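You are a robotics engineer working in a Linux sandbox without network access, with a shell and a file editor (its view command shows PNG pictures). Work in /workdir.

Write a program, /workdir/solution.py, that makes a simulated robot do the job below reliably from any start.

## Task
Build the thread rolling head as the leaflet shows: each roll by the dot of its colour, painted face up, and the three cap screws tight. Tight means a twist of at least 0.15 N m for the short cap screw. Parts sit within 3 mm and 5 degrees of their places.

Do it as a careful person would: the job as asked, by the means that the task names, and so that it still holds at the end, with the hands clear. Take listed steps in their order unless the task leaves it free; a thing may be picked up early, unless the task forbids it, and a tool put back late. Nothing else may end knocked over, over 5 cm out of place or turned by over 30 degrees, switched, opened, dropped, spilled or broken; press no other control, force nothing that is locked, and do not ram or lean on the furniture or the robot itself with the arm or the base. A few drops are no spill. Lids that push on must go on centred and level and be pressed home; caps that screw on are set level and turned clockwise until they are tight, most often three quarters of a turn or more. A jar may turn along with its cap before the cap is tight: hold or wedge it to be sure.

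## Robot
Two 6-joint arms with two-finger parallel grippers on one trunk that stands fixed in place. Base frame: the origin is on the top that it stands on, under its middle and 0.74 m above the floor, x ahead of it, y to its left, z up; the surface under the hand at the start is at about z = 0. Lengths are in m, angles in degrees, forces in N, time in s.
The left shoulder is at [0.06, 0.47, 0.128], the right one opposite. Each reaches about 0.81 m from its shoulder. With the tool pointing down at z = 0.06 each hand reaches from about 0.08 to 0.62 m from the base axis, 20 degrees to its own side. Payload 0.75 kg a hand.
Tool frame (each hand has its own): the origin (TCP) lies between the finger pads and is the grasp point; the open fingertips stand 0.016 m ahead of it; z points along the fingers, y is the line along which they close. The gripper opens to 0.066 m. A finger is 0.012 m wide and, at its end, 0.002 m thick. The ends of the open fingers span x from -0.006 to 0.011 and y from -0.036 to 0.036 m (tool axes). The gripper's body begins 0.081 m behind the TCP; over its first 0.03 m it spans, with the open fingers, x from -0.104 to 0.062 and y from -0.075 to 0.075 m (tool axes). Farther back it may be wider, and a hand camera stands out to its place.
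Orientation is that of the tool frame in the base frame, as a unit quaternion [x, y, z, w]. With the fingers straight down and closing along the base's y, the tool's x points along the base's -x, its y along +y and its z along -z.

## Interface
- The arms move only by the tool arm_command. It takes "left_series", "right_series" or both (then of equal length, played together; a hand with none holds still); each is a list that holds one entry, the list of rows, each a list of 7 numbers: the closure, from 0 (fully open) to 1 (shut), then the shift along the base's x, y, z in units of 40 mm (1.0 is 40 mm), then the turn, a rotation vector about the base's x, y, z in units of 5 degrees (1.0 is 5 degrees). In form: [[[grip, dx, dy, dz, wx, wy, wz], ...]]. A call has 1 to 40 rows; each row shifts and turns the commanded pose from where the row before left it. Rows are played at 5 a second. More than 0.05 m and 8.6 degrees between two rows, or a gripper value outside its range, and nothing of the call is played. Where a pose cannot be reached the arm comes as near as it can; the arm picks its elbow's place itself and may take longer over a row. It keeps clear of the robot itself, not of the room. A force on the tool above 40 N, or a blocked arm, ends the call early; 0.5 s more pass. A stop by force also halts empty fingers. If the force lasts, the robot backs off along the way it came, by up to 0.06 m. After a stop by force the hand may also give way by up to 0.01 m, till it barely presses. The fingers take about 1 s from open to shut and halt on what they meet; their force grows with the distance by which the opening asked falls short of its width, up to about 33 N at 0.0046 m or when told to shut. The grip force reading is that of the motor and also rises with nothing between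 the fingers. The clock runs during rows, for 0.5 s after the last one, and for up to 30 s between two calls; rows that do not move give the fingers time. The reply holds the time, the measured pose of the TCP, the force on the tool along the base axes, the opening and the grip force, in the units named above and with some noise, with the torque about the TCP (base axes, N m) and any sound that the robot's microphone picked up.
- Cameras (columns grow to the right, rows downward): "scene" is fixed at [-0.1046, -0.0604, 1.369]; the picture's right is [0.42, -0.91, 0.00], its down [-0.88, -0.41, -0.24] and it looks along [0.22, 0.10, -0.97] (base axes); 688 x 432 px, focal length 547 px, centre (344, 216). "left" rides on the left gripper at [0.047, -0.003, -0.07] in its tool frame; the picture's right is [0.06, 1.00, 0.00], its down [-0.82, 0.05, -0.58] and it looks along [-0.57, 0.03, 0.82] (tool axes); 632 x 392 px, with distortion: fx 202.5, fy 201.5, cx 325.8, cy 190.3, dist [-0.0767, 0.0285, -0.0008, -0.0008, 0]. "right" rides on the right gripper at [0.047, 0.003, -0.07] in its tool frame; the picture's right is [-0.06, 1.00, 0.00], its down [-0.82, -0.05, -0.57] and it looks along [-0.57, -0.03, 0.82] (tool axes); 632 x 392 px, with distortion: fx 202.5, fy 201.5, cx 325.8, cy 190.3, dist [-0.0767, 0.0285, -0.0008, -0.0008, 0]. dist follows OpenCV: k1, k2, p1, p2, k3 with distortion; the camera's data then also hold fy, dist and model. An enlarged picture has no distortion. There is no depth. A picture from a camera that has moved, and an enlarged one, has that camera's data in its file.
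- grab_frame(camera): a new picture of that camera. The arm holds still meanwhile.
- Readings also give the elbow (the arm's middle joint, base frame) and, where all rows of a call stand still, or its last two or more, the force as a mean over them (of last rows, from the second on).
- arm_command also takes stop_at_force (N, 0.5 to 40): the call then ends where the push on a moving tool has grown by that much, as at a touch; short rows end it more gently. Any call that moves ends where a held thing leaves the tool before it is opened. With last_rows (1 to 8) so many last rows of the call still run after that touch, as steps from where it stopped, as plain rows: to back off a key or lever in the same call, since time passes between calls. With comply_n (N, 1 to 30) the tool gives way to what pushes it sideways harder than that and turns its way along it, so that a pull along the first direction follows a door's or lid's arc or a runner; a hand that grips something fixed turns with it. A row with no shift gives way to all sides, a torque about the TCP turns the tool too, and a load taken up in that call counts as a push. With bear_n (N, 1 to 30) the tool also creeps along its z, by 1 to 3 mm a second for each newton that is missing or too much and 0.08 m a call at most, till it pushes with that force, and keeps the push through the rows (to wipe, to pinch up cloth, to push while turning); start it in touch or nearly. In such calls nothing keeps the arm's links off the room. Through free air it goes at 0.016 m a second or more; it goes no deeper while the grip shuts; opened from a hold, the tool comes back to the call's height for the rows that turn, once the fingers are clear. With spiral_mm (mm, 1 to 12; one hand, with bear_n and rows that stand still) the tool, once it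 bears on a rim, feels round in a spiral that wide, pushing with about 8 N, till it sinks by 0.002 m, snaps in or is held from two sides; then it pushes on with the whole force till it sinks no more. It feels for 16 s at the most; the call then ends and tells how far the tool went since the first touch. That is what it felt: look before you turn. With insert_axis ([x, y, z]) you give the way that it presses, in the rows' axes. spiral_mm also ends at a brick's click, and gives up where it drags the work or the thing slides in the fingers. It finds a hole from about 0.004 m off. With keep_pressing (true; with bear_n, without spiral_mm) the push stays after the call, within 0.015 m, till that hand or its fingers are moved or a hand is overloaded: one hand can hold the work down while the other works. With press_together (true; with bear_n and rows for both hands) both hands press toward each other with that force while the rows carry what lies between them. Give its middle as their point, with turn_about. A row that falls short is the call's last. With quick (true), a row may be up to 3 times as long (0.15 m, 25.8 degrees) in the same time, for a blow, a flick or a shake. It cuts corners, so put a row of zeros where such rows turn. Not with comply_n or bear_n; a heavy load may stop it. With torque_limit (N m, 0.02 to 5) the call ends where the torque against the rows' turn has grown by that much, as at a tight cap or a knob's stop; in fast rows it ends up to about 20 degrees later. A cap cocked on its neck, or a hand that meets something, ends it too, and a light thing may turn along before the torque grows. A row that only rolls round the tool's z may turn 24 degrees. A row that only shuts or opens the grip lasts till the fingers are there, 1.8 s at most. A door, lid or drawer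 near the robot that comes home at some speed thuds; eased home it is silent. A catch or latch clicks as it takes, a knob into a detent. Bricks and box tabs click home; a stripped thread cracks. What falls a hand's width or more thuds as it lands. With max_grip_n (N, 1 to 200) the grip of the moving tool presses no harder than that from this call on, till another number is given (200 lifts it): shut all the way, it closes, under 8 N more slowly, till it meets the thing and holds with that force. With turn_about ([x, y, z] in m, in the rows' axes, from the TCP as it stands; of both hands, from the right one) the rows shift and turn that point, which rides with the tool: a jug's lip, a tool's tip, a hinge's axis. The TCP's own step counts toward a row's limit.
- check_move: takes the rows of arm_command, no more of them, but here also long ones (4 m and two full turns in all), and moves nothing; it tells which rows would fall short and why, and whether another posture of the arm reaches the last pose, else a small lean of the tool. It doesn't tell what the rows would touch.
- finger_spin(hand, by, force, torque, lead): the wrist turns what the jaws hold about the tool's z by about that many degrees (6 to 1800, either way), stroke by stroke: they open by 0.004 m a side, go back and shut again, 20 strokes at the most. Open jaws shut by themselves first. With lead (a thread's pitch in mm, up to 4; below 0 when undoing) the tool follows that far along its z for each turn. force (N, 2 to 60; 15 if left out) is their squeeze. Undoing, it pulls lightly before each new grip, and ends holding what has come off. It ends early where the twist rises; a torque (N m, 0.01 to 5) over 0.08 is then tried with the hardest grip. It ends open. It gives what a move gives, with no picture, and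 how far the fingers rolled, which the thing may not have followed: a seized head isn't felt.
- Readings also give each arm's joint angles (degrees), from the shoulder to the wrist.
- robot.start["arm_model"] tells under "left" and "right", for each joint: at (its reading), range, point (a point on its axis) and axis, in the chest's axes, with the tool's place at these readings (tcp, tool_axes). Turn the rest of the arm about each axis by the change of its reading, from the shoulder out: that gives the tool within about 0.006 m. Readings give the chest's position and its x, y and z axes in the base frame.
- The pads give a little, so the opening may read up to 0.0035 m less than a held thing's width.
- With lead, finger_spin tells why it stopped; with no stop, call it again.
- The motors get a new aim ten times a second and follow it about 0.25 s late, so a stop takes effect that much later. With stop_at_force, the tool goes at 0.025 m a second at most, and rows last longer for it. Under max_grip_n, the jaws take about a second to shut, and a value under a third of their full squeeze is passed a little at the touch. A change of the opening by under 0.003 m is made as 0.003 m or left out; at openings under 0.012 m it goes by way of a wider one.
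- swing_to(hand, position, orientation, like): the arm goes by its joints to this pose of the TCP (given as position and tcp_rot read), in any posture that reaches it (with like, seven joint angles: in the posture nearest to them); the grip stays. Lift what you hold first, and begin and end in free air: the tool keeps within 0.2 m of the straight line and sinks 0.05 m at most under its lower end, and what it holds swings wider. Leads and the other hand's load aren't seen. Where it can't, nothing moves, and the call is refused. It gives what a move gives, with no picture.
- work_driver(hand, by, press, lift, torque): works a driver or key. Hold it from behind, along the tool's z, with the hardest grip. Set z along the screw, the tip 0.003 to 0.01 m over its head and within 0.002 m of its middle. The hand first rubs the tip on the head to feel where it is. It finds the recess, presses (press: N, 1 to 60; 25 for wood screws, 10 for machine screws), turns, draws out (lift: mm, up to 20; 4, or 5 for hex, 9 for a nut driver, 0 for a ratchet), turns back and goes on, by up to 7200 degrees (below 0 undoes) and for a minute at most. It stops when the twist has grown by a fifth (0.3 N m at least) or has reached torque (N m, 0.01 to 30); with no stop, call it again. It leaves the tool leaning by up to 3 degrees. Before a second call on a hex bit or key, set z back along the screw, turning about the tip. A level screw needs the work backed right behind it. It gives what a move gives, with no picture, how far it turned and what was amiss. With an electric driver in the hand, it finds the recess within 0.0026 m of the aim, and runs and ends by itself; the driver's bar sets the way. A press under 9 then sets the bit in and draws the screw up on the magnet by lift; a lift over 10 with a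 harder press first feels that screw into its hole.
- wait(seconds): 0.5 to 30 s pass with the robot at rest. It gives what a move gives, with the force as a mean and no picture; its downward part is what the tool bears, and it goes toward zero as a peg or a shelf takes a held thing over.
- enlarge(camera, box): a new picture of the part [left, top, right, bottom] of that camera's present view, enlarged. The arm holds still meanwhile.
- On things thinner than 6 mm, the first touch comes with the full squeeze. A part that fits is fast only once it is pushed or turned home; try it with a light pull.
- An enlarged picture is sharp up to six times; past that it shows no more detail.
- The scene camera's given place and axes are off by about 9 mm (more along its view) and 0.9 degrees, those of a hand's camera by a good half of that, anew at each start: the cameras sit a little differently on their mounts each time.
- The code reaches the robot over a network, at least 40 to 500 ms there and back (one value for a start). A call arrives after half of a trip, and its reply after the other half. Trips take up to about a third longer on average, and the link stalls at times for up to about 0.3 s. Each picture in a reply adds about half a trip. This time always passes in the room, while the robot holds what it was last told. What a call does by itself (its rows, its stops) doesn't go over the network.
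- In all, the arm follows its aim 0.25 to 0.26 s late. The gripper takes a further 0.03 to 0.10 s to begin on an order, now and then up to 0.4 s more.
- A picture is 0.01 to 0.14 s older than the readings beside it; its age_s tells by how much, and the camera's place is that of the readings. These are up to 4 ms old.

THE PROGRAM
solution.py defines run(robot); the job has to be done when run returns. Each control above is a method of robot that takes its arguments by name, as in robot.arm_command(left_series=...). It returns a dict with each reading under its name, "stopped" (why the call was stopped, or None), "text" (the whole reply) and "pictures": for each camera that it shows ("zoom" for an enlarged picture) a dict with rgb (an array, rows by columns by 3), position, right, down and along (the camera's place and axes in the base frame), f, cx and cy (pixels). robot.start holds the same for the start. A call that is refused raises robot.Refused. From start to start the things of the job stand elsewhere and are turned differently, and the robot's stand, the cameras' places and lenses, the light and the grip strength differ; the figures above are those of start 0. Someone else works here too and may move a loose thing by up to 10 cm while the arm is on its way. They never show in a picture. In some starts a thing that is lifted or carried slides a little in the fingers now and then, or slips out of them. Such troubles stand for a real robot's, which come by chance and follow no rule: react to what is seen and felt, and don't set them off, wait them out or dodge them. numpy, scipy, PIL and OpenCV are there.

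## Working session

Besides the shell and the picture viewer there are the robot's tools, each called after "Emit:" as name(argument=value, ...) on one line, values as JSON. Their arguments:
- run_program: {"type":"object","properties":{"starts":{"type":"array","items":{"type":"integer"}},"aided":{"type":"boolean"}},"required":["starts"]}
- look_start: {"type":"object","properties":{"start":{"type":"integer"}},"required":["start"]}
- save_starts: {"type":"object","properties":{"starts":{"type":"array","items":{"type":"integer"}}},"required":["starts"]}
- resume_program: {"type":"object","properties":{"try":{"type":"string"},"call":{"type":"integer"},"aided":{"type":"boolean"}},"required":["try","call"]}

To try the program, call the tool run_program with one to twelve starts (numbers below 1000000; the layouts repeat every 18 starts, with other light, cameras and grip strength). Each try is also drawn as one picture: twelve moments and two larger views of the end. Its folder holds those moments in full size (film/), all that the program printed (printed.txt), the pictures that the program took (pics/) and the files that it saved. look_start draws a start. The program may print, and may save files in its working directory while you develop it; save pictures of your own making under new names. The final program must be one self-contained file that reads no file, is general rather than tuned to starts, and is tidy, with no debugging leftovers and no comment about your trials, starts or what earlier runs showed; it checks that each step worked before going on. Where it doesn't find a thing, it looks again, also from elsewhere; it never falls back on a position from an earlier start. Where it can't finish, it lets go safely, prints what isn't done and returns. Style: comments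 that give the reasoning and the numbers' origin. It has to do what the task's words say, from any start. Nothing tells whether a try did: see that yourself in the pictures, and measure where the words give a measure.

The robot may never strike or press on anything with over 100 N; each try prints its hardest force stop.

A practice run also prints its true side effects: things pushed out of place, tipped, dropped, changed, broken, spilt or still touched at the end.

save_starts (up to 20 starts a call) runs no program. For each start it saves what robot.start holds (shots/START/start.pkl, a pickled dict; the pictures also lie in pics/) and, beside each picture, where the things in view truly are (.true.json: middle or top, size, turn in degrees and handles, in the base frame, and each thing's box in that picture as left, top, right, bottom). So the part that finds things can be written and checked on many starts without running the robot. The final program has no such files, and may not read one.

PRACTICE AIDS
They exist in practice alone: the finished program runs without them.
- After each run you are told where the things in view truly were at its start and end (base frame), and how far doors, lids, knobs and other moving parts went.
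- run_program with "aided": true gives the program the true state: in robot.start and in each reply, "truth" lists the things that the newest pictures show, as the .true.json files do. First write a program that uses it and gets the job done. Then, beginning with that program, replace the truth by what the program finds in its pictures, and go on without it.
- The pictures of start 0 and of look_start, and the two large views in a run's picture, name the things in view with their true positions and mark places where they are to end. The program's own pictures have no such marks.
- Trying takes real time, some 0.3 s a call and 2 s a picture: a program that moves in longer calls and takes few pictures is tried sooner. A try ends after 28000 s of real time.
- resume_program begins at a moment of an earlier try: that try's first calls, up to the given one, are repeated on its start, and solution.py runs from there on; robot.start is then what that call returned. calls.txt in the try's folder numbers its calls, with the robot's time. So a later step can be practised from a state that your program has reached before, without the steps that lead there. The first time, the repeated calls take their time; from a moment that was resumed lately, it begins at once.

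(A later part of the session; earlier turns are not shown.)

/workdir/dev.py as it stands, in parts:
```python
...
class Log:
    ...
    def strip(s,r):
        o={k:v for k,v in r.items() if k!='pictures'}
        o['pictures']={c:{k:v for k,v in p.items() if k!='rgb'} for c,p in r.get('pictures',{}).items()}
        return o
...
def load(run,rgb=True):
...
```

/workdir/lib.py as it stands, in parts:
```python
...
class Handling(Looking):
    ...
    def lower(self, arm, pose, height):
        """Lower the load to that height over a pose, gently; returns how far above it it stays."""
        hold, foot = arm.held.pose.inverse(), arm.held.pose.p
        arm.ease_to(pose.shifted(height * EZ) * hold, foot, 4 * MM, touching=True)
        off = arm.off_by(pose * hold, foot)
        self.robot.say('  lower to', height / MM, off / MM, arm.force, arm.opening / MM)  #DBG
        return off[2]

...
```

View /workdir/v/a.png

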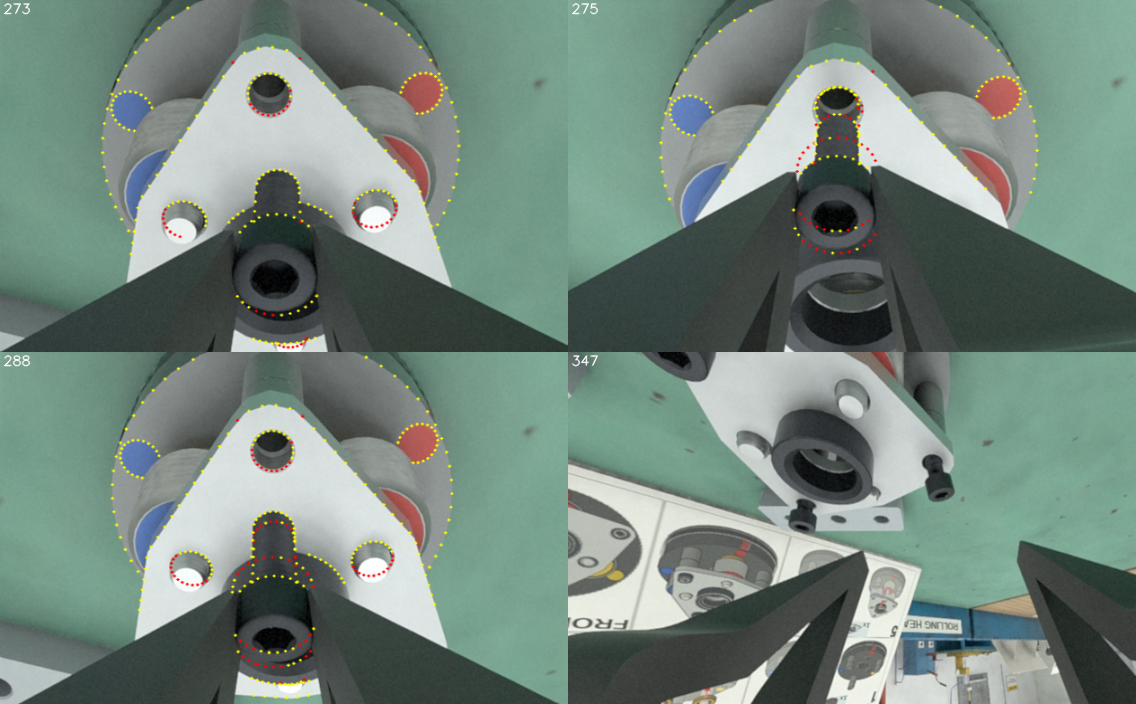

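View /workdir/v/b.png

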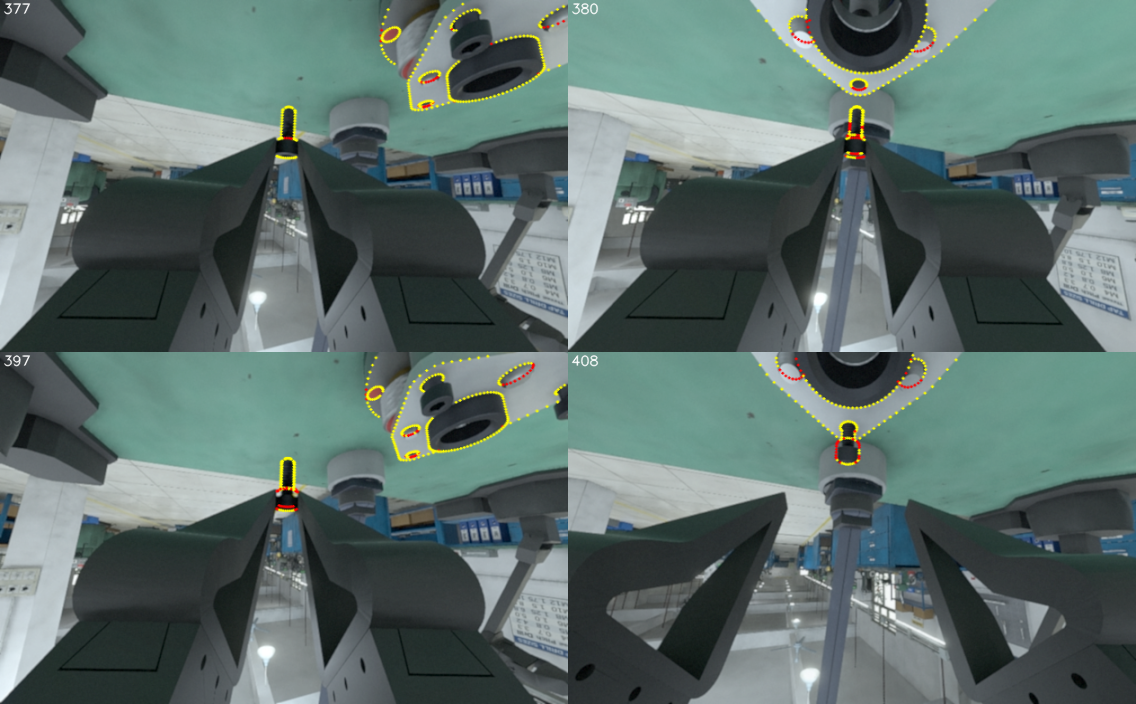

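```bash
cd /workdir && cat > ev.py <<'E'
# ev.py RUNS : things that moved while not held / slips / slides
import pickle,sys,numpy as np
for run in sys.argv[1:]:
    lg,notes=pickle.load(open(run+'/log.pkl','rb')); known={}; out=[]
    prev=None
    for i,(n,kw,r,tag) in enumerate(lg):
        T=r.get('truth')
        if r.get('stopped') and 'torque' not in r['stopped']: out.append(f"  {i} {r['time_s']}s {tag} STOP {r['stopped'][:70]} rows {len((kw.get('left_series') or kw.get('right_series'))[0])}")
        snd=[l for l in r.get('text','').split('\n') if 'sound' in l.lower() or 'heard' in l.lower()]
        if snd: out.append(f'  {i} {tag} {snd[0][:80]}')
        if not T: continue
        if 'left_position' in r: hands=[np.array(r[h+'_position']) for h in('left','right')]
        for t in T:
            if any(k in t['name'] for k in('ring','spindle','screw')) and 'block' not in t['name']:
                c=np.array(t['centre']); L=known.setdefault(t['name'],[])
                if c[2]<.04 and min(np.linalg.norm(c-h) for h in hands)>.04 and not any(np.linalg.norm(c-x)<.006 for x in L):
                    L.append(c)
                    if len(L)>3 and c[2]<.03: out.append(f"  {i} {tag} new place of {t['name']} {c} tilt {t['tilt']}")
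                continue
            c=np.array(t['centre']); o=known.get(t['name'])
            if o is not None and np.linalg.norm(c-o[0])>.004 and c[2]<.04 and (min(np.linalg.norm(c-h) for h in hands)>.04 or 'body' in t['name']): out.append(f"  {i} {tag} {t['name']} {o[0]} -> {c} yaw {o[1]}->{t['yaw']} tilt {t['tilt']} (last seen {o[2]})")
            if o is None or np.linalg.norm(c-o[0])>.004: known[t['name']]=(c,t['yaw'],i)
            else: known[t['name']]=(o[0],o[1],i)
    print(run); print('\n'.join(out))
E
python3 ev.py runs/015_* runs/017_* | cut -c1-170
```

```text
runs/015_start0

runs/015_start6

runs/015_start8

runs/015_start9

runs/017_start0

runs/017_start2
  60 survey rolling head body [0.176 0.084 0.035] -> [0.189 0.074 0.035] yaw -132.0->-132.0 tilt 0 (last seen 59)
  366 screw new place of short cap screw [ 0.282 -0.033  0.005] tilt 81
  447 861.5s tighten STOP stopped in row 40 (left hand): the held thing left the tool; the comma rows 40
  468 tighten rolling head body [0.189 0.074 0.035] -> [0.188 0.078 0.035] yaw -132.0->-130.0 tilt 0 (last seen 467)
  500 983.6s tighten STOP stopped in row 11 (left hand): the held thing left the tool; the comma rows 40
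runs/017_start6
  323 screw new place of short cap screw [ 0.235 -0.08   0.005] tilt 81
  498 1083.2s tighten STOP stopped in row 1 (left hand): the held thing left the tool; the comman rows 1
  498 tighten rolling head body [0.292 0.064 0.035] -> [0.288 0.066 0.035] yaw -99.0->-104.0 tilt 0 (last seen 497)
runs/017_start7
  264 486.4s blue roll STOP stopped in row 5 (left hand): the held thing left the tool; the comman rows 20
  264 blue roll blue thread roll [ 0.247 -0.127  0.04 ] -> [ 0.212 -0.076  0.013] yaw -81.0->-92.0 tilt 0 (last seen 263)
runs/017_start8
  60 survey rolling head body [0.375 0.054 0.035] -> [0.371 0.073 0.035] yaw 117.0->118.0 tilt 0 (last seen 59)
  312 screw new place of short cap screw [ 0.276 -0.039  0.005] tilt 81
  347 screw new place of short cap screw [0.28  0.04  0.005] tilt 81
  418 950.4s tighten STOP stopped in row 19 (left hand): the held thing left the tool; the comma rows 40
  418 tighten rolling head body [0.371 0.073 0.035] -> [0.375 0.069 0.035] yaw 118.0->123.0 tilt 0 (last seen 417)
runs/017_start9
  261 516.2s plate STOP stopped in row 14 (left hand): the held thing left the tool; the comma rows 19
  261 plate front plate [0.053 0.312 0.04 ] -> [0.131 0.14  0.011] yaw -86.0->-14.0 tilt 0 (last seen 260)
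```

```bash
cd /workdir && for k in spindle ring roll plate screw; do echo "== $k"; grep -h "inspect.*$k" runs/017_*/say.txt | sed 's/.*inspect [a-z]* *\(roll \)\?//' | awk '{printf "%s/%s ", $1,$2} END{print ""}'; done; echo; grep -h "inspect" runs/017_*/say.txt | grep -v screw | python3 -c "
import sys,re,numpy as np
v=np.array([[float(x) for x in re.findall(r'-?\d+\.\d*',l.split('inspect')[1])][2:8] for l in sys.stdin]); print(np.abs(v).max(0), v.std(0).round(2))"; grep -h CAUGHT runs/017_*/say.txt | sort | uniq -c | wc -l; grep -h "add " runs/017_*/say.txt | awk '{print $(NF)}' | sort -n | uniq -c | tr '\n' ' '; grep -h "  load" runs/017_*/say.txt | awk '$4<0.7' | wc -l;  grep -h "  load" runs/017_*/say.txt | python3 -c "
import sys,re
for l in sys.stdin:
    v=[float(x) for x in re.findall(r'-?\d+\.\d*',l.split('load')[1])]
    if max(map(abs,v[2:8]))>2.2 or v[0]<.58: print(l.strip())"
```

```text
== spindle
0.74/0.61 0.75/0.76 0.81/0.75 0.71/0.75 0.76/0.74 0.81/0.63 0.88/0.76 0.85/0.61 0.79/0.63 0.87/0.61 0.82/0.61 0.79/0.62 0.87/0.61 0.73/0.74 0.74/0.63 0.74/0.72 0.75/0.67 0.79/0.76 
== ring
0.95/0.7 0.95/0.7 1.0/0.79 0.98/0.71 0.96/0.69 0.98/0.72 0.98/0.69 0.93/0.7 0.93/0.69 0.93/0.7 1.0/0.7 1.0/0.7 1.0/0.68 1.0/0.7 0.98/0.7 1.0/0.69 0.98/0.7 0.93/0.74 
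== roll
0.51/0.95 0.62/0.95 0.71/0.95 0.58/1.0 0.51/0.95 0.64/0.95 0.52/0.97 0.62/0.95 0.5/0.95 0.7/0.71 0.54/0.94 0.52/0.95 0.49/0.95 0.52/0.95 0.63/0.95 0.58/1.0 
== plate
0.79/0.8 0.83/0.78 0.72/0.81 0.75/0.77 
== screw
0.87/0.62 0.83/0.66 0.33/0.66 0.94/0.65 0.8/0.62 0.53/0.66 0.8/0.62 1.0/0.39 0.8/0.65 1.0/0.65 0.29/0.65 0.88/0.64 0.8/0.62 0.83/0.65 0.91/0.65 1.0/0.65 0.86/0.66 1.0/0.66 0.89/0.65 0.97/0.67 0.85/0.66 0.82/0.66 0.86/0.65 0.86/0.65 

[0.9 1.1 1.9 1.3 1.2 0.4] [0.31 0.4  0.46 0.38 0.28 0.06]
4
     35 0.0       9 7.5       9 15.0       5 22.5       2 30.0       3 45.0       5 52.5       2 60.0 38
[273 528s]   load 0.9 0.68 grip [ 1.6  0.  -2.8] foot [ 0.9 -0.  -2.7] [ 0.1 -1.5 -0.3]
[281 541s]   load 0.84 0.71 grip [-0.1 -0.1  0.3] foot [ 2.3 -0.  -0. ] [-0.1  5.7  0.3]
[288 553s]   load 0.67 0.77 grip [ 3.6 -0.  -1.5] foot [ 2.8 -0.1 -1.4] [ 0.  -2.1 -0.6]
[290 556s]   load 0.74 0.7 grip [-3.7 -0.1  2.3] foot [ 0.1 -0.1  1.3] [-0.   9.3  0.2]
[335 642s]   load 0.71 0.73 grip [ 4.4 -0.3 -1.3] foot [ 1.7 -0.5  1. ] [ 0.  -8.4 -0.7]
[208 366s]   load 0.57 0.93 grip [ 0.7 -0.1 -0.6] foot [ 0.5 -0.1 -0.6] [-0.  -1.9 -0.1]
[210 369s]   load 0.53 0.94 grip [ 0.1  0.  -0.1] foot [ 0.   0.  -0.1] [-0.  -0.1 -0.1]
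[380 704s]   load 0.72 0.69 grip [-2.2 -0.1  9. ] foot [-2.5  0.2  9.2] [-0.  -0.8  0.8]
[387 718s]   load 0.78 0.68 grip [ 0.4  0.2 -2. ] foot [ 1.2 -0.8 -2.8] [ 0.   2.7 -3.5]
[397 736s]   load 0.76 0.74 grip [ 2.9 -0.1 -9.3] foot [ 2.   0.3 -8.4] [-0.  -3.1  1.5]
[63 116s]   load 0.84 0.75 grip [-0.1  0.   2.5] foot [-0.7 -0.1  2.5] [ 0.2 -0.9  0. ]
```

```bash
cd /workdir && wc -l src/*.py && cat build.sh && cat m_job.py && cat dev.py
```

```text
  164 src/p0_head.py
  320 src/p1_arm.py
  292 src/p2_vision.py
  156 src/p3_shapes.py
  138 src/p4_find.py
   88 src/p5_bench.py
  142 src/p6_plan.py
  135 src/p7_look.py
  216 src/p8_handle.py
  192 src/p9_job.py
 1843 total
#!/bin/bash
# build.sh MAIN  -> dev solution.py ; lib.py always holds the parts without main
cat src/p*.py > lib.py
{ cat lib.py; cat $1; cat <<'E'


_run = run
def run(robot):
    import sys; sys.path.insert(0, '/workdir')
    from dev import Log
    robot = Log(robot)
    try: _run(robot)
    finally: robot.save()
E
} > solution.py; python3 -c "import solution"
def run(robot):
    job=Job(robot)
    try: job.build()
    except Trouble as e: print('TROUBLE',e); robot.say('TROUBLE',e)
"""development helpers: logging wrapper and loaders"""
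import numpy as np, pickle, time, glob, cv2
class Log:
    def __init__(s,robot):
        s.r=robot; s.start=robot.start; s.Refused=robot.Refused; s.log=[('start',{},s.strip(robot.start),None)]; s.tag=None; s.notes=[]; s.now=0; s.last=None; s.out=open('say.txt','w'); s.truth=robot.start.get('truth')
    def strip(s,r):
        o={k:v for k,v in r.items() if k!='pictures'}
        o['pictures']={c:{k:v for k,v in p.items() if k!='rgb'} for c,p in r.get('pictures',{}).items()}
        return o
    def note(s,*a,**k): s.notes.append((len(s.log)-1,a,pickle.loads(pickle.dumps(plain(k)))))
    def say(s,*a):
        with np.printoptions(precision=1,suppress=True,linewidth=200): print(f'[{len(s.log)-1} {s.now:.0f}s]',*[(round(float(x),2) if isinstance(x,(float,np.floating)) else x) for x in a],flush=True,file=s.out)
    def shot(s,sh): s.flush(); s.last=(len(s.log)-1,sh)
    def flush(s):
        if s.last: s.notes.append((s.last[0],('fits',),dict(fits=[(p.astype('f4'),g.astype('f2')) for p,g in s.last[1].fits[-8:]],held=plain(s.last[1].held and (s.last[1].held.shape.name,s.last[1].held.pose)))))
    def __getattr__(s,n):
        f=getattr(s.r,n)
        def g(**kw):
            t=time.time(); r=f(**kw); o=s.strip(r); o['real']=time.time()-t; s.now=r.get('time_s',s.now); s.truth=r.get('truth',s.truth)
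            s.log.append((n,kw,o,s.tag))
            if len(s.log)%50==0: s.save()
            return r
        return g
    def save(s): pickle.dump((s.log,s.notes),open('log.pkl','wb'))
def plain(x):
    if isinstance(x,dict): return {k:plain(v) for k,v in x.items()}
    if isinstance(x,(list,tuple)): return [plain(v) for v in x]
    if type(x).__name__=='Pose': return ('Pose',x.p,x.R)
    return x
def load(run,rgb=True):
    lg,notes=pickle.load(open(run+'/log.pkl','rb')); fs=[f for f in glob.glob(run+'/pics/*.png') if not f.split('/')[-1].startswith('000')]
    fs.sort(key=lambda f:int(f.split('/')[-1].split('_')[0]))
    out=[]; k=0; last=lg[0][2]
    for i,(n,kw,r,tag) in enumerate(lg):
        if 'left_position' in r: last=r
        if i and r['pictures']:
            p=dict(list(r['pictures'].values())[0]); p['file']=fs[k]; k+=1
            if rgb: p['rgb']=cv2.imread(p['file'])[:,:,::-1].copy()
            p['cam']=kw['camera']; p['read']=last; p['tag']=tag; p['truth']=r.get('truth'); p['i']=i; out.append(p)
    return lg,notes,out
class Fake:
    def __init__(s,lg): s.start=lg[0][2]
    def note(s,*a,**k): pass
    def shot(s,sh): pass
    def say(s,*a):
        with np.printoptions(precision=1,suppress=True,linewidth=200): print(*a)

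def _named(G):
    o={('cls',k):v for k,v in G.items() if isinstance(v,type) and k in('Pose','Solid','Arm','Shape','Thing','Bench','Job','Handling','Looking','Recovering')}
    for k,v in G.items():
        for x in (v if isinstance(v,list) else [v]):
            if type(x).__name__=='Shape' and k.isupper(): o['shape',x.name]=x
    return o
def dump_job(job,G,path):
    ids={id(v):k for k,v in _named(G).items()}; ids[id(job.robot)]=('robot',)
    class P(pickle.Pickler):
        def persistent_id(s,o): return ids.get(id(o))
    lens=[a.lens for a in job.arms]; rep=[a.reply for a in job.arms]
    for a in job.arms: a.lens={k:v for k,v in a.lens.items() if k!='rgb'}; a.reply={k:v for k,v in a.reply.items() if k!='pictures'}
    P(open(path,'wb')).dump(job.__dict__)
def load_job(robot,G,path,cls='Job'):
    N=_named(G); N[('robot',)]=robot
    class U(pickle.Unpickler):
        def persistent_load(s,k): return N[k]
    job=object.__new__(G[cls]); job.__dict__.update(U(open(path,'rb')).load()); return job
def _ck(s,job,G): dump_job(job,G,f'{s.dir}ck_{len(s.log)-1+s.base}.pkl')
Log.checkpoint=_ck; Log.dir=''; Log.base=0; Fake.checkpoint=lambda *a:None
class Replay:
    "returns the logged replies"
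    class Refused(Exception): pass
    def __init__(s,run):
        s.lg,_,ps=load(run); s.start=s.lg[0][2]; s.k=0; s.ps={p['i']:p for p in ps}
    def __getattr__(s,n):
        def g(**kw):
            s.k+=1
            if s.k>=len(s.lg): raise EOFError
            m,k2,r,_=s.lg[s.k]
            if m!=n: raise EOFError(f'call {s.k}: {n} but logged {m}')
            r=dict(r)
            if s.k in s.ps: r['pictures']={'zoom':s.ps[s.k]}
            return r
        return g
```

```bash
cd /workdir && cat src/p0*.py src/p1*.py
```

```text
import itertools
from functools import cached_property

import cv2
import numpy as np
from scipy.optimize import least_squares
from scipy.spatial import ConvexHull
from scipy.spatial.transform import Rotation

# Lengths are in m and angles in rad throughout; MM and DEG only make numbers readable.
MM = 0.001
DEG = np.pi / 180
EX, EY, EZ = np.eye(3)


class Trouble(Exception):
    """A step did not work; the caller may look again and repeat it."""


# ---------------------------------------------------------------- small geometry

def unit(v):
    v = np.asarray(v, float)
    return v / np.maximum(np.linalg.norm(v, axis=-1, keepdims=True), 1e-12)


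def length(v):
    return np.linalg.norm(v, axis=-1)


def wrap(a):
    return (a + np.pi) % (2 * np.pi) - np.pi


def turn(v):
    """Rotation matrix of a rotation vector."""
    return Rotation.from_rotvec(v).as_matrix()


def rotvec(R):
    return Rotation.from_matrix(R).as_rotvec()


def about(axis, angle):
    """Rotation matrices about one axis, for an angle or an array of angles."""
    return turn(np.multiply.outer(np.ravel(angle), axis)).reshape(np.shape(angle) + (3, 3))


def heading(a):
    """Level unit vectors at the given angles from the base's x."""
    return np.stack([np.cos(a), np.sin(a), np.zeros_like(a)], -1)


def angle_between(a, b):
    return np.arccos(np.clip(np.sum(unit(a) * unit(b), -1), -1, 1))


def frame_along(z):
    """Some right-handed frame whose third column is z."""
    z = unit(z)
    x = unit(np.cross(EY if abs(z[1]) < 0.9 else EX, z))
    return np.stack([x, np.cross(z, x), z], -1)


class Pose:
    """A rigid placement: position p and rotation matrix R."""

    def __init__(self, p=(0, 0, 0), R=None):
        self.p = np.array(p, float)
        self.R = np.eye(3) if R is None else np.array(R, float)

    def __mul__(self, other):
        return Pose(self(other.p), self.R @ other.R)

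    def __call__(self, points):
        return np.asarray(points) @ self.R.T + self.p

    def inverse(self):
        return Pose(-self.p @ self.R, self.R.T)

    def shifted(self, d):
        return Pose(self.p + d, self.R)

    def nudged(self, x):
        """Shifted by x[:3] and turned in place by x[3:], both along its own axes."""
        return self * Pose(x[:3], turn(x[3:]))

    def toward(self, other, t):
        return Pose(self.p + t * (other.p - self.p), turn(t * rotvec(other.R @ self.R.T)) @ self.R)

    @property
    def axis(self):
        return self.R[:, 2]

    @property
    def yaw(self):
        return np.arctan2(self.R[1, 0], self.R[0, 0])


def flat(x, y, z=0.0, yaw=0.0):
    """A level pose."""
    return Pose((x, y, z), about(EZ, yaw))


def pointing(yaw, lean=0.0):
    """Tool rotation that points down with its -x side toward yaw, then leans its fingers toward
    that side by lean."""
    return about(EZ, yaw) @ about(EY, np.pi - np.asarray(lean))


class Solid:
    """A convex body, given by its corners; used for what hides what and what would touch what."""

    def __init__(self, corners, planes=None):
        self.corners = np.asarray(corners, float)
        if planes is None:
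            planes = np.unique(ConvexHull(self.corners).equations.round(7), axis=0)
        self.planes = planes

    def at(self, pose):
        normals = self.planes[:, :3] @ pose.R.T
        return Solid(pose(self.corners), np.c_[normals, self.planes[:, 3] - normals @ pose.p])

    def gap(self, points):
        """A lower bound of the points' distances from the solid, negative inside."""
        return (points @ self.planes[:, :3].T + self.planes[:, 3]).max(-1)

    def hides(self, eye, points, grow=0.0):
        """Which of the lines of sight from eye to the points pass through the solid."""
        outside = self.planes[:, :3] @ eye + self.planes[:, 3] - grow
        rate = (points - eye) @ self.planes[:, :3].T
        t = -outside / np.where(np.abs(rate) < 1e-12, 1e-12, rate)
        enter = np.where(rate < 0, t, 0).max(-1)
        leave = np.where(rate >= 0, t, 1).min(-1)
        return enter < np.minimum(leave, 1 - (1.5 * MM + 3 * grow) / length(points - eye))

    def with_shadow(self):
        """The solid with all that lies under it."""
        return Solid(np.vstack([self.corners, self.corners * (1, 1, 0) - 0.05 * EZ]))

    def skin(self, spacing=6 * MM):
        """Points all over the surface, about that far apart."""
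        points = []
        for a, b, c in self.corners[ConvexHull(self.corners).simplices]:
            n = int(max(length(a - b), length(b - c), length(c - a)) / spacing * 1.5) + 1
            u, v = np.mgrid[:n + 1, :n + 1].reshape(2, -1) / n
            points.append((a + np.outer(u, b - a) + np.outer(v, c - a))[u + v <= 1 + 1e-9])
        points = np.vstack(points)
        return points[np.unique(np.round(points / spacing), axis=0, return_index=True)[1]]


def rim(radius, z, centre=(0, 0), count=12):
    a = np.arange(count) * 2 * np.pi / count
    return radius * heading(a) + (centre[0], centre[1], z)


def drum(radius, z0, z1, centre=(0, 0), count=16):
    """An upright cylinder, in mm."""
    return Solid(np.vstack([rim(radius, z, centre, count) for z in (z0, z1)]) * MM)


def brick(xs, ys, zs):
    """A box between pairs of coordinates, in mm."""
    return Solid(np.array([(x, y, z) for x in xs for y in ys for z in zs]) * MM)


# ---------------------------------------------------------------- the arms

# The upper arm is cranked, 0.06 m aside on 0.30 m, so it leads the shoulder's reading by this.
CRANK = np.arctan2(0.06, 0.30)
# Joint ranges of robot.start["arm_model"] less a reserve. The elbow also stays off the stretched
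# arm (11 degrees) and the wrist off its singular straight position.
JOINT_LOW = np.array([-172, -101, 28, -172, 8, -172]) * DEG
JOINT_HIGH = np.array([172, 68, 175, 172, 124, 172]) * DEG
# The robot keeps an arm from turning more than 77 degrees toward its trunk (check_move tells).
WAIST_INWARD = 76.7 * DEG
# A planned pose keeps this far from all these limits, to leave room for corrections.
SPARE = np.array([1.2, 3, 7, 20, 4, 10]) * DEG
FULL_OPENING = 66 * MM
VIEW = (632, 392)                   # a hand camera's picture, in pixels
TIP = 16 * MM                       # the fingertips stand this far ahead of the TCP


class Arm:
    """One arm: its kinematics, their calibration, and moves that allow for joint friction.

    Poses that go in and out are true poses. The readings are motor angles; `offset` turns them
    into true joint angles, `base` is how the arm truly stands, and `mount` is the camera's true
    pose on the tool.
    """

    def __init__(self, robot, name):
        self.robot, self.name = robot, name
        start = robot.start
        model = start["arm_model"][name]
        points = np.array(model["point"])
        self.shoulder = points[1] + start["chest position"]
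        self.links = length(np.diff([points[1], points[3], points[5], model["tcp"]], axis=0))
        # The left arm is the right one mirrored: waist and both rolls count the other way.
        way = np.sign(model["axis"][0][2])
        self.signs = np.array([way, 1, 1, way, 1, way])
        self.low, self.high = JOINT_LOW.copy(), JOINT_HIGH.copy()
        (self.high if way > 0 else self.low)[0] = way * WAIST_INWARD
        self.offset, self.base = np.zeros(6), Pose()
        self.read(start)
        self.lens = start["pictures"][name]
        self.read_mount = self.nominal(self.q).inverse() * camera_pose(self.lens)
        self.mount = self.read_mount
        self.lose_aim()
        self.closure = 0.0
        self.held = None
        self.cast = None                # its camera's colour shift
        self.calibrated = False
        self.shunned = []               # readings at which something went wrong

    # ---- kinematics

    def chain(self, q):
        """Elbow, wrist, TCP, tool rotation and joint axes for joint angles q (..., 6)."""
        q = np.asarray(q)
        waist = about(EZ, q[..., 0])
        fore = waist @ about(EY, q[..., 1] + q[..., 2])
        rolled = fore @ about(EZ, q[..., 3])
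        R = rolled @ about(EY, q[..., 4]) @ about(EZ, q[..., 5])
        elbow = self.shoulder + self.links[0] * (waist @ about(EY, q[..., 1] + CRANK))[..., 2]
        wrist = elbow + self.links[1] * fore[..., 2]
        axes = np.stack([waist[..., 2], waist[..., 1], waist[..., 1], fore[..., 2],
                         rolled[..., 1], R[..., 2]], -2)
        return elbow, wrist, wrist + self.links[2] * R[..., 2], R, axes

    def nominal(self, q):
        return Pose(*self.chain(q)[2:4])

    def inverse(self, p, R):
        """Joint angles for TCP poses (..., 3) and (..., 3, 3), elbow up; NaN beyond the reach."""
        upper, fore, tool = self.links
        w = p - tool * R[..., 2] - self.shoulder
        span = length(w)
        waist = np.arctan2(w[..., 1], w[..., 0])
        slope = np.arctan2(length(w[..., :2]), w[..., 2])
        far = span >= upper + fore
        span = np.clip(span, 0.02, upper + fore - 1e-9)
        shoulder = slope - np.arccos((upper**2 + span**2 - fore**2) / (2 * upper * span)) - CRANK
        forearm = slope + np.arccos((fore**2 + span**2 - upper**2) / (2 * fore * span))
        M = np.swapaxes(about(EZ, waist) @ about(EY, forearm), -1, -2) @ R
        q = np.stack([waist, shoulder, forearm - shoulder, np.arctan2(M[..., 1, 2], M[..., 0, 2]),
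                      np.arccos(np.clip(M[..., 2, 2], -1, 1)),
                      np.arctan2(M[..., 2, 1], -M[..., 2, 0])], -1)
        return np.where(far[..., None], np.nan, q)

    def true(self, q):
        return self.base * self.nominal(q + self.offset)

    def solve(self, p, R, spare=0.0):
        """The readings at which the tool truly has these poses; NaN where it cannot."""
        q = self.inverse(self.base.inverse()(p), self.base.R.T @ R) - self.offset
        fine = np.all((q > self.low + spare) & (q < self.high - spare), -1)
        return np.where(fine[..., None], q, np.nan)

    def tools(self, q):
        """Positions and rotations of the tool for an array of readings."""
        _, _, p, R, _ = self.chain(q + self.offset)
        return self.base(p), self.base.R @ R

    def reaches(self, pose):
        return not np.isnan(self.solve(pose.p, pose.R)[0])

    @property
    def pose(self):
        return self.true(self.q)

    def calibrate(self, views):
        """Find the joints' offsets and the camera's mount from views of one resting thing, each
        the readings and the thing's pose as the camera saw it. Returns the thing's pose in the
        arm's own frame, and the misfit in units of a view's usual error (0.25 mm, 0.12 degrees)."""
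        first = self.nominal(views[0][0]) * self.read_mount * views[0][1]
        level, middle = flat(*first.p[:2], 0, first.yaw), 0.04 * EZ
        # How far each unknown may stray. The waist's offset cannot be told from a turned base.
        spread = np.r_[np.array([0.01, 0.6, 0.6, 2.5, 2, 2.5]) * DEG, 0.003, 0.003, 0.007, [0.5 * DEG] * 3,
                       0.1, 0.1, 0.003, 0.5 * DEG, 0.5 * DEG, 0.5]

        def misses(x):
            x = x * spread
            mount, thing = self.read_mount.nudged(x[6:12]), level.nudged(x[12:])
            seen = [self.nominal(q + x[:6]) * mount * pose for q, pose in views]
            return np.r_[np.ravel([[(s(middle) - thing(middle)) / (0.25 * MM),
                                    rotvec(s.R @ thing.R.T) / (0.12 * DEG)] for s in seen]), x / spread]

        best = least_squares(misses, least_squares(misses, np.zeros(18)).x, loss="soft_l1", f_scale=2)
        x = best.x * spread
        self.offset, self.mount = x[:6], self.read_mount.nudged(x[6:12])
        return level.nudged(x[12:]), np.sqrt(np.mean(best.fun[:-18]**2))

    # ---- readings

    def read(self, reply):
        """Take joint angles from a reply. Their own reading is rounded to 0.1 degree (0.9 mm at
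        the tool), so they are refined with the TCP and the elbow, which read to 0.1 mm."""
        get = lambda key: np.array(reply[f"{self.name}_{key}"], float)
        q = get("joint angles")[[0, 1, 3, 4, 5, 6]] * DEG * self.signs
        elbow, wrist, tcp, R, axes = self.chain(q)
        pivots = np.array([self.shoulder, self.shoulder, elbow, wrist, wrist, wrist])
        at_elbow = np.cross(axes, elbow - pivots) * (np.arange(6) < 2)[:, None]
        A = np.vstack([np.cross(axes, tcp - pivots).T / (0.08 * MM), at_elbow.T / (0.15 * MM),
                       axes.T / (0.06 * DEG), np.eye(6) / (0.04 * DEG)])
        b = np.r_[(get("position") - tcp) / (0.08 * MM), (get("elbow") - elbow) / (0.15 * MM),
                  rotvec(Rotation.from_quat(get("tcp_rot")).as_matrix() @ R.T) / (0.06 * DEG),
                  np.zeros(6)]
        self.q = q + np.linalg.lstsq(A, b, rcond=None)[0]
        self.opening = float(get("gripper_width"))
        self.force = get("ft_force")
        self.reply = reply

    def angles_of(self, picture):
        """The readings at the moment of a picture; the arm creeps a little after a move."""
        tool = camera_pose(picture) * self.read_mount.inverse()
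        q = self.inverse(tool.p, tool.R)
        q = self.q + wrap(q - self.q)
        return q if np.all(np.abs(q - self.q) < 3 * DEG) else self.q

    # ---- moves

    def give(self, q):
        """How far each joint sags under the arm's weight, and its slack: how far its aim must lead
        it before friction lets it slide. Both grow with the levers of the links beyond the joint
        (in m); the factors are fitted to commanded and read angles of slow moves."""
        elbow, wrist, tcp, _, axes = self.chain(q)
        upper, fore, hand = (axes @ np.cross(EZ, link) for link in np.diff([self.shoulder, elbow, wrist, tcp], axis=0))
        on_elbow = 0.75 * fore[2] + 0.3 * hand[2]
        on_shoulder = upper[1] + on_elbow
        sag = np.array([0, 2.6 * on_shoulder, 3 * on_elbow, 3 * hand[3], 3 * hand[4], 0])
        slack = np.array([0.15, 0.1 + 1.7 * abs(on_shoulder), 0.36, 0.15, 0.17, 0.09])
        return sag * DEG, slack * DEG

    def lose_aim(self):
        """Where the robot's aim is not known, it is the one at which the arm would rest so."""
        self.aim = self.q - self.give(self.q)[0]

    def play(self, path, touching=False, pause=0, **limit):
        """Lead the joints through the readings in path, one row each.

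        Each joint is aimed against its sag, and ahead by its slack in its direction of travel.
        Returns whether a limit that was given has ended the move.
        """
        rows, at, aim, way = [], self.q.copy(), self.aim, np.zeros(6)
        for q in list(path) + [None] * pause:
            new = aim
            if q is not None:
                moving = np.abs(q - at) > 0.01 * DEG
                way, at = np.where(moving, np.sign(q - at), way), np.where(moving, q, at)
                sag, slack = self.give(at)
                new = at - sag + way * slack
            a, b = self.nominal(aim), self.nominal(new)
            shift, spin = (b.p - a.p) / 0.04, rotvec(b.R @ a.R.T) / (5 * DEG)
            # A row may shift by 1.25 units and turn by 1.72, or by 4.8 if it only rolls.
            rolls = np.allclose(new[:5], aim[:5], atol=1e-7)
            parts = int(max(length(shift) / 1.24, length(spin) / (4.7 if rolls else 1.7))) + 1
            rows += [[float(self.closure), *(shift / parts).tolist(), *(spin / parts).tolist()]] * parts
            aim = new
        before = self.q  #DBG
        for i in range(0, len(rows), 40):
            self.read(self.robot.arm_command(**{self.name + "_series": [rows[i:i + 40]]}, **limit))
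            stop, short = self.reply["stopped"], "out of reach" in self.reply["text"]
            if stop or short:
                self.robot.say('STOP', stop, [l for l in self.reply['text'].split('\n') if 'reach' in l], self.q / DEG, at / DEG)  #DBG
                self.lose_aim()
                if short:
                    self.shunned.append(at)
                elif limit:
                    return True
                raise Trouble(f"the {self.name} arm was stopped: {stop or 'out of reach'}")
        self.robot.note('play', self.name, at=at, aim=aim, q=self.q, before=before, way=way, touching=touching)  #DBG
        self.aim = aim
        if not touching:            # in touch it is the work that holds a joint back
            self.learn(np.abs(way) * (self.q - at), way[1] != 0)
        return False

    def learn(self, miss, lifting):
        """Put part of what the joints ended up off down to their aims. A move's own scatter is
        about as large as the lasting error, except in height, which a load changes."""
        self.aim = self.aim + 0.4 * miss
        if lifting:
            now, meant = self.nominal(self.q).p, self.nominal(self.q - miss).p
            self.aim[1] += 0.5 * (meant[2] - now[2]) / max(length((now - self.shoulder)[:2]), 0.2)

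    def between(self, a, b, step=35 * MM):
        """Rows from readings a to b along a straight line in joint space, easing in and out."""
        ts = np.linspace(0, 1, 9)[:, None]
        _, _, p, R, _ = self.chain(a + ts * (b - a))
        far = length(np.diff(p, axis=0)).max() * 8
        spin = length(rotvec(R[1:] @ np.swapaxes(R[:-1], 1, 2))).max() * 8
        count = int(max(far / step, spin / (7.6 * DEG))) + 1
        pace = np.ones(count) if count < 3 else np.r_[0.5, np.ones(count - 1), 0.5]
        return list(a + (np.cumsum(pace) / pace.sum())[:, None] * (b - a))

    def line(self, goal, step=25 * MM, start=None):
        """Rows along a straight line of the tool to the pose goal."""
        start = start or self.pose
        count = int(max(length(goal.p - start.p) / step, length(rotvec(goal.R @ start.R.T)) / (7 * DEG))) + 1
        poses = [start.toward(goal, (k + 1) / count) for k in range(count)]
        path = self.solve(np.array([x.p for x in poses]), np.array([x.R for x in poses]))
        if np.isnan(path).any():
            raise Trouble("a pose is out of reach")
        return list(path)

    def ease_to(self, goal, point=np.zeros(3), step=10 * MM, touching=False):
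        """A slow straight move that is exact for a point of the tool frame.

        Every joint that moves stops about 0.1 degree off, so the waist and the wrist's joints stay
        as they are if they are nearly right; shoulder and elbow make up for the wrist.
        """
        path = np.array(self.line(goal, step))
        idle = (np.abs(path - self.q).max(0) < 0.5 * DEG) & (np.arange(6) > 2)
        for q in path:
            place = self.true(q)(point)
            q[idle] = self.q[idle]
            now = self.true(q)(point)
            rates = np.array([self.true(q + 1e-5 * e)(point) - now for e in np.eye(6)[:3]]) / 1e-5
            q[:3] += np.linalg.solve(rates.T, place - now)
        if np.abs(path[:, 0] - self.q[0]).max() * length((goal(point) - self.shoulder)[:2]) < 0.9 * MM:
            path[:, 0] = self.q[0]
        path = [self.q, *path]
        # The first row only takes up the slack, the last is short, and the pause lets it settle.
        path.insert(-1, 0.25 * path[-2] + 0.75 * path[-1])
        path[0] = self.q + np.clip(path[1] - self.q, -0.011 * DEG, 0.011 * DEG)
        self.play(path, touching, pause=3)

    def off_by(self, goal, point=np.zeros(3)):
        return self.pose(point) - goal(point)

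    def trim(self, goal, point, across):
        """Turn the waist till a point of the tool is that near to its goal's bearing. The waist
        rests while the tool moves up or down, so this lasts."""
        for _ in range(7):
            now, there = ((pose(point) - self.shoulder)[:2] for pose in (self.pose, goal))
            angle = wrap(np.arctan2(*there[::-1]) - np.arctan2(*now[::-1]))
            self.robot.say('    trim', angle * length(now) / MM, self.off_by(goal, point) / MM)  #DBG
            if abs(angle) * length(now) < across:
                break
            self.play([self.q + angle * np.eye(6)[0]], pause=2)
            across *= 1.1

    def roll(self, angle, step, **limit):
        """Roll the tool about its z in rows of that step; returns whether the limit ended it."""
        angles = np.linspace(0, angle, int(abs(angle) / step) + 2)
        return self.play(self.q + np.outer(np.r_[0.02 * DEG * np.sign(angle), angles[1:]], np.eye(6)[5]), True, **limit)

    def roll_room(self):
        """The readings of the last joint between which the tool may roll where it is."""
        ends = self.q[5] + np.sort(self.reply[f"{self.name} joints allow a turn about the tool's z of"]) * DEG
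        return np.clip(ends + (10 * DEG, -10 * DEG), -160 * DEG, 160 * DEG)

    def set_opening(self, opening):
        """Open or shut the fingers; they halt on what they meet."""
        self.closure = np.clip(1 - opening / FULL_OPENING, 0, 1)
        self.play([], pause=3)

    # ---- its camera

    def shoot(self, box):
        """An enlarged picture of the box (left, top, right, bottom), moved to fit the view."""
        box, size = np.reshape(box, (2, 2)), np.array(VIEW)
        box = box - np.minimum(box[0], 0) - np.maximum(box[1] - size, 0)
        reply = self.robot.enlarge(camera=self.name, box=np.clip(box, 0, size).astype(int).ravel().tolist())
        return Shot(reply["pictures"]["zoom"], self)

    def shoot_at(self, points, margin):
        """An enlarged picture that holds the points with a margin around them."""
        v = (self.pose * self.mount).inverse()(np.atleast_2d(points))
        depth = np.maximum(v[:, 2:], 0.03)
        xy = np.clip(v[:, :2] / depth, -1.8, 1.8)
        r2 = np.sum(xy**2, 1, keepdims=True)
        k1, k2 = self.lens["dist"][:2]
        pixels = xy * (1 + k1 * r2 + k2 * r2**2) * self.lens["f"] + (self.lens["cx"], self.lens["cy"])
        pad = self.lens["f"] * margin / depth
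        low, high = (pixels - pad).min(0), (pixels + pad).max(0)
        half = np.array(VIEW) / 2 * np.clip(((high - low) / VIEW).max(), 1 / 6, 1)  # sharp up to six times
        return self.shoot([(low + high) / 2 - half, (low + high) / 2 + half])


def camera_pose(picture):
    """A picture's given camera pose, with x right, y down and z along the view."""
    U, _, V = np.linalg.svd(np.array([picture["right"], picture["down"], picture["along"]]).T)
    return Pose(picture["position"], U @ V)
```

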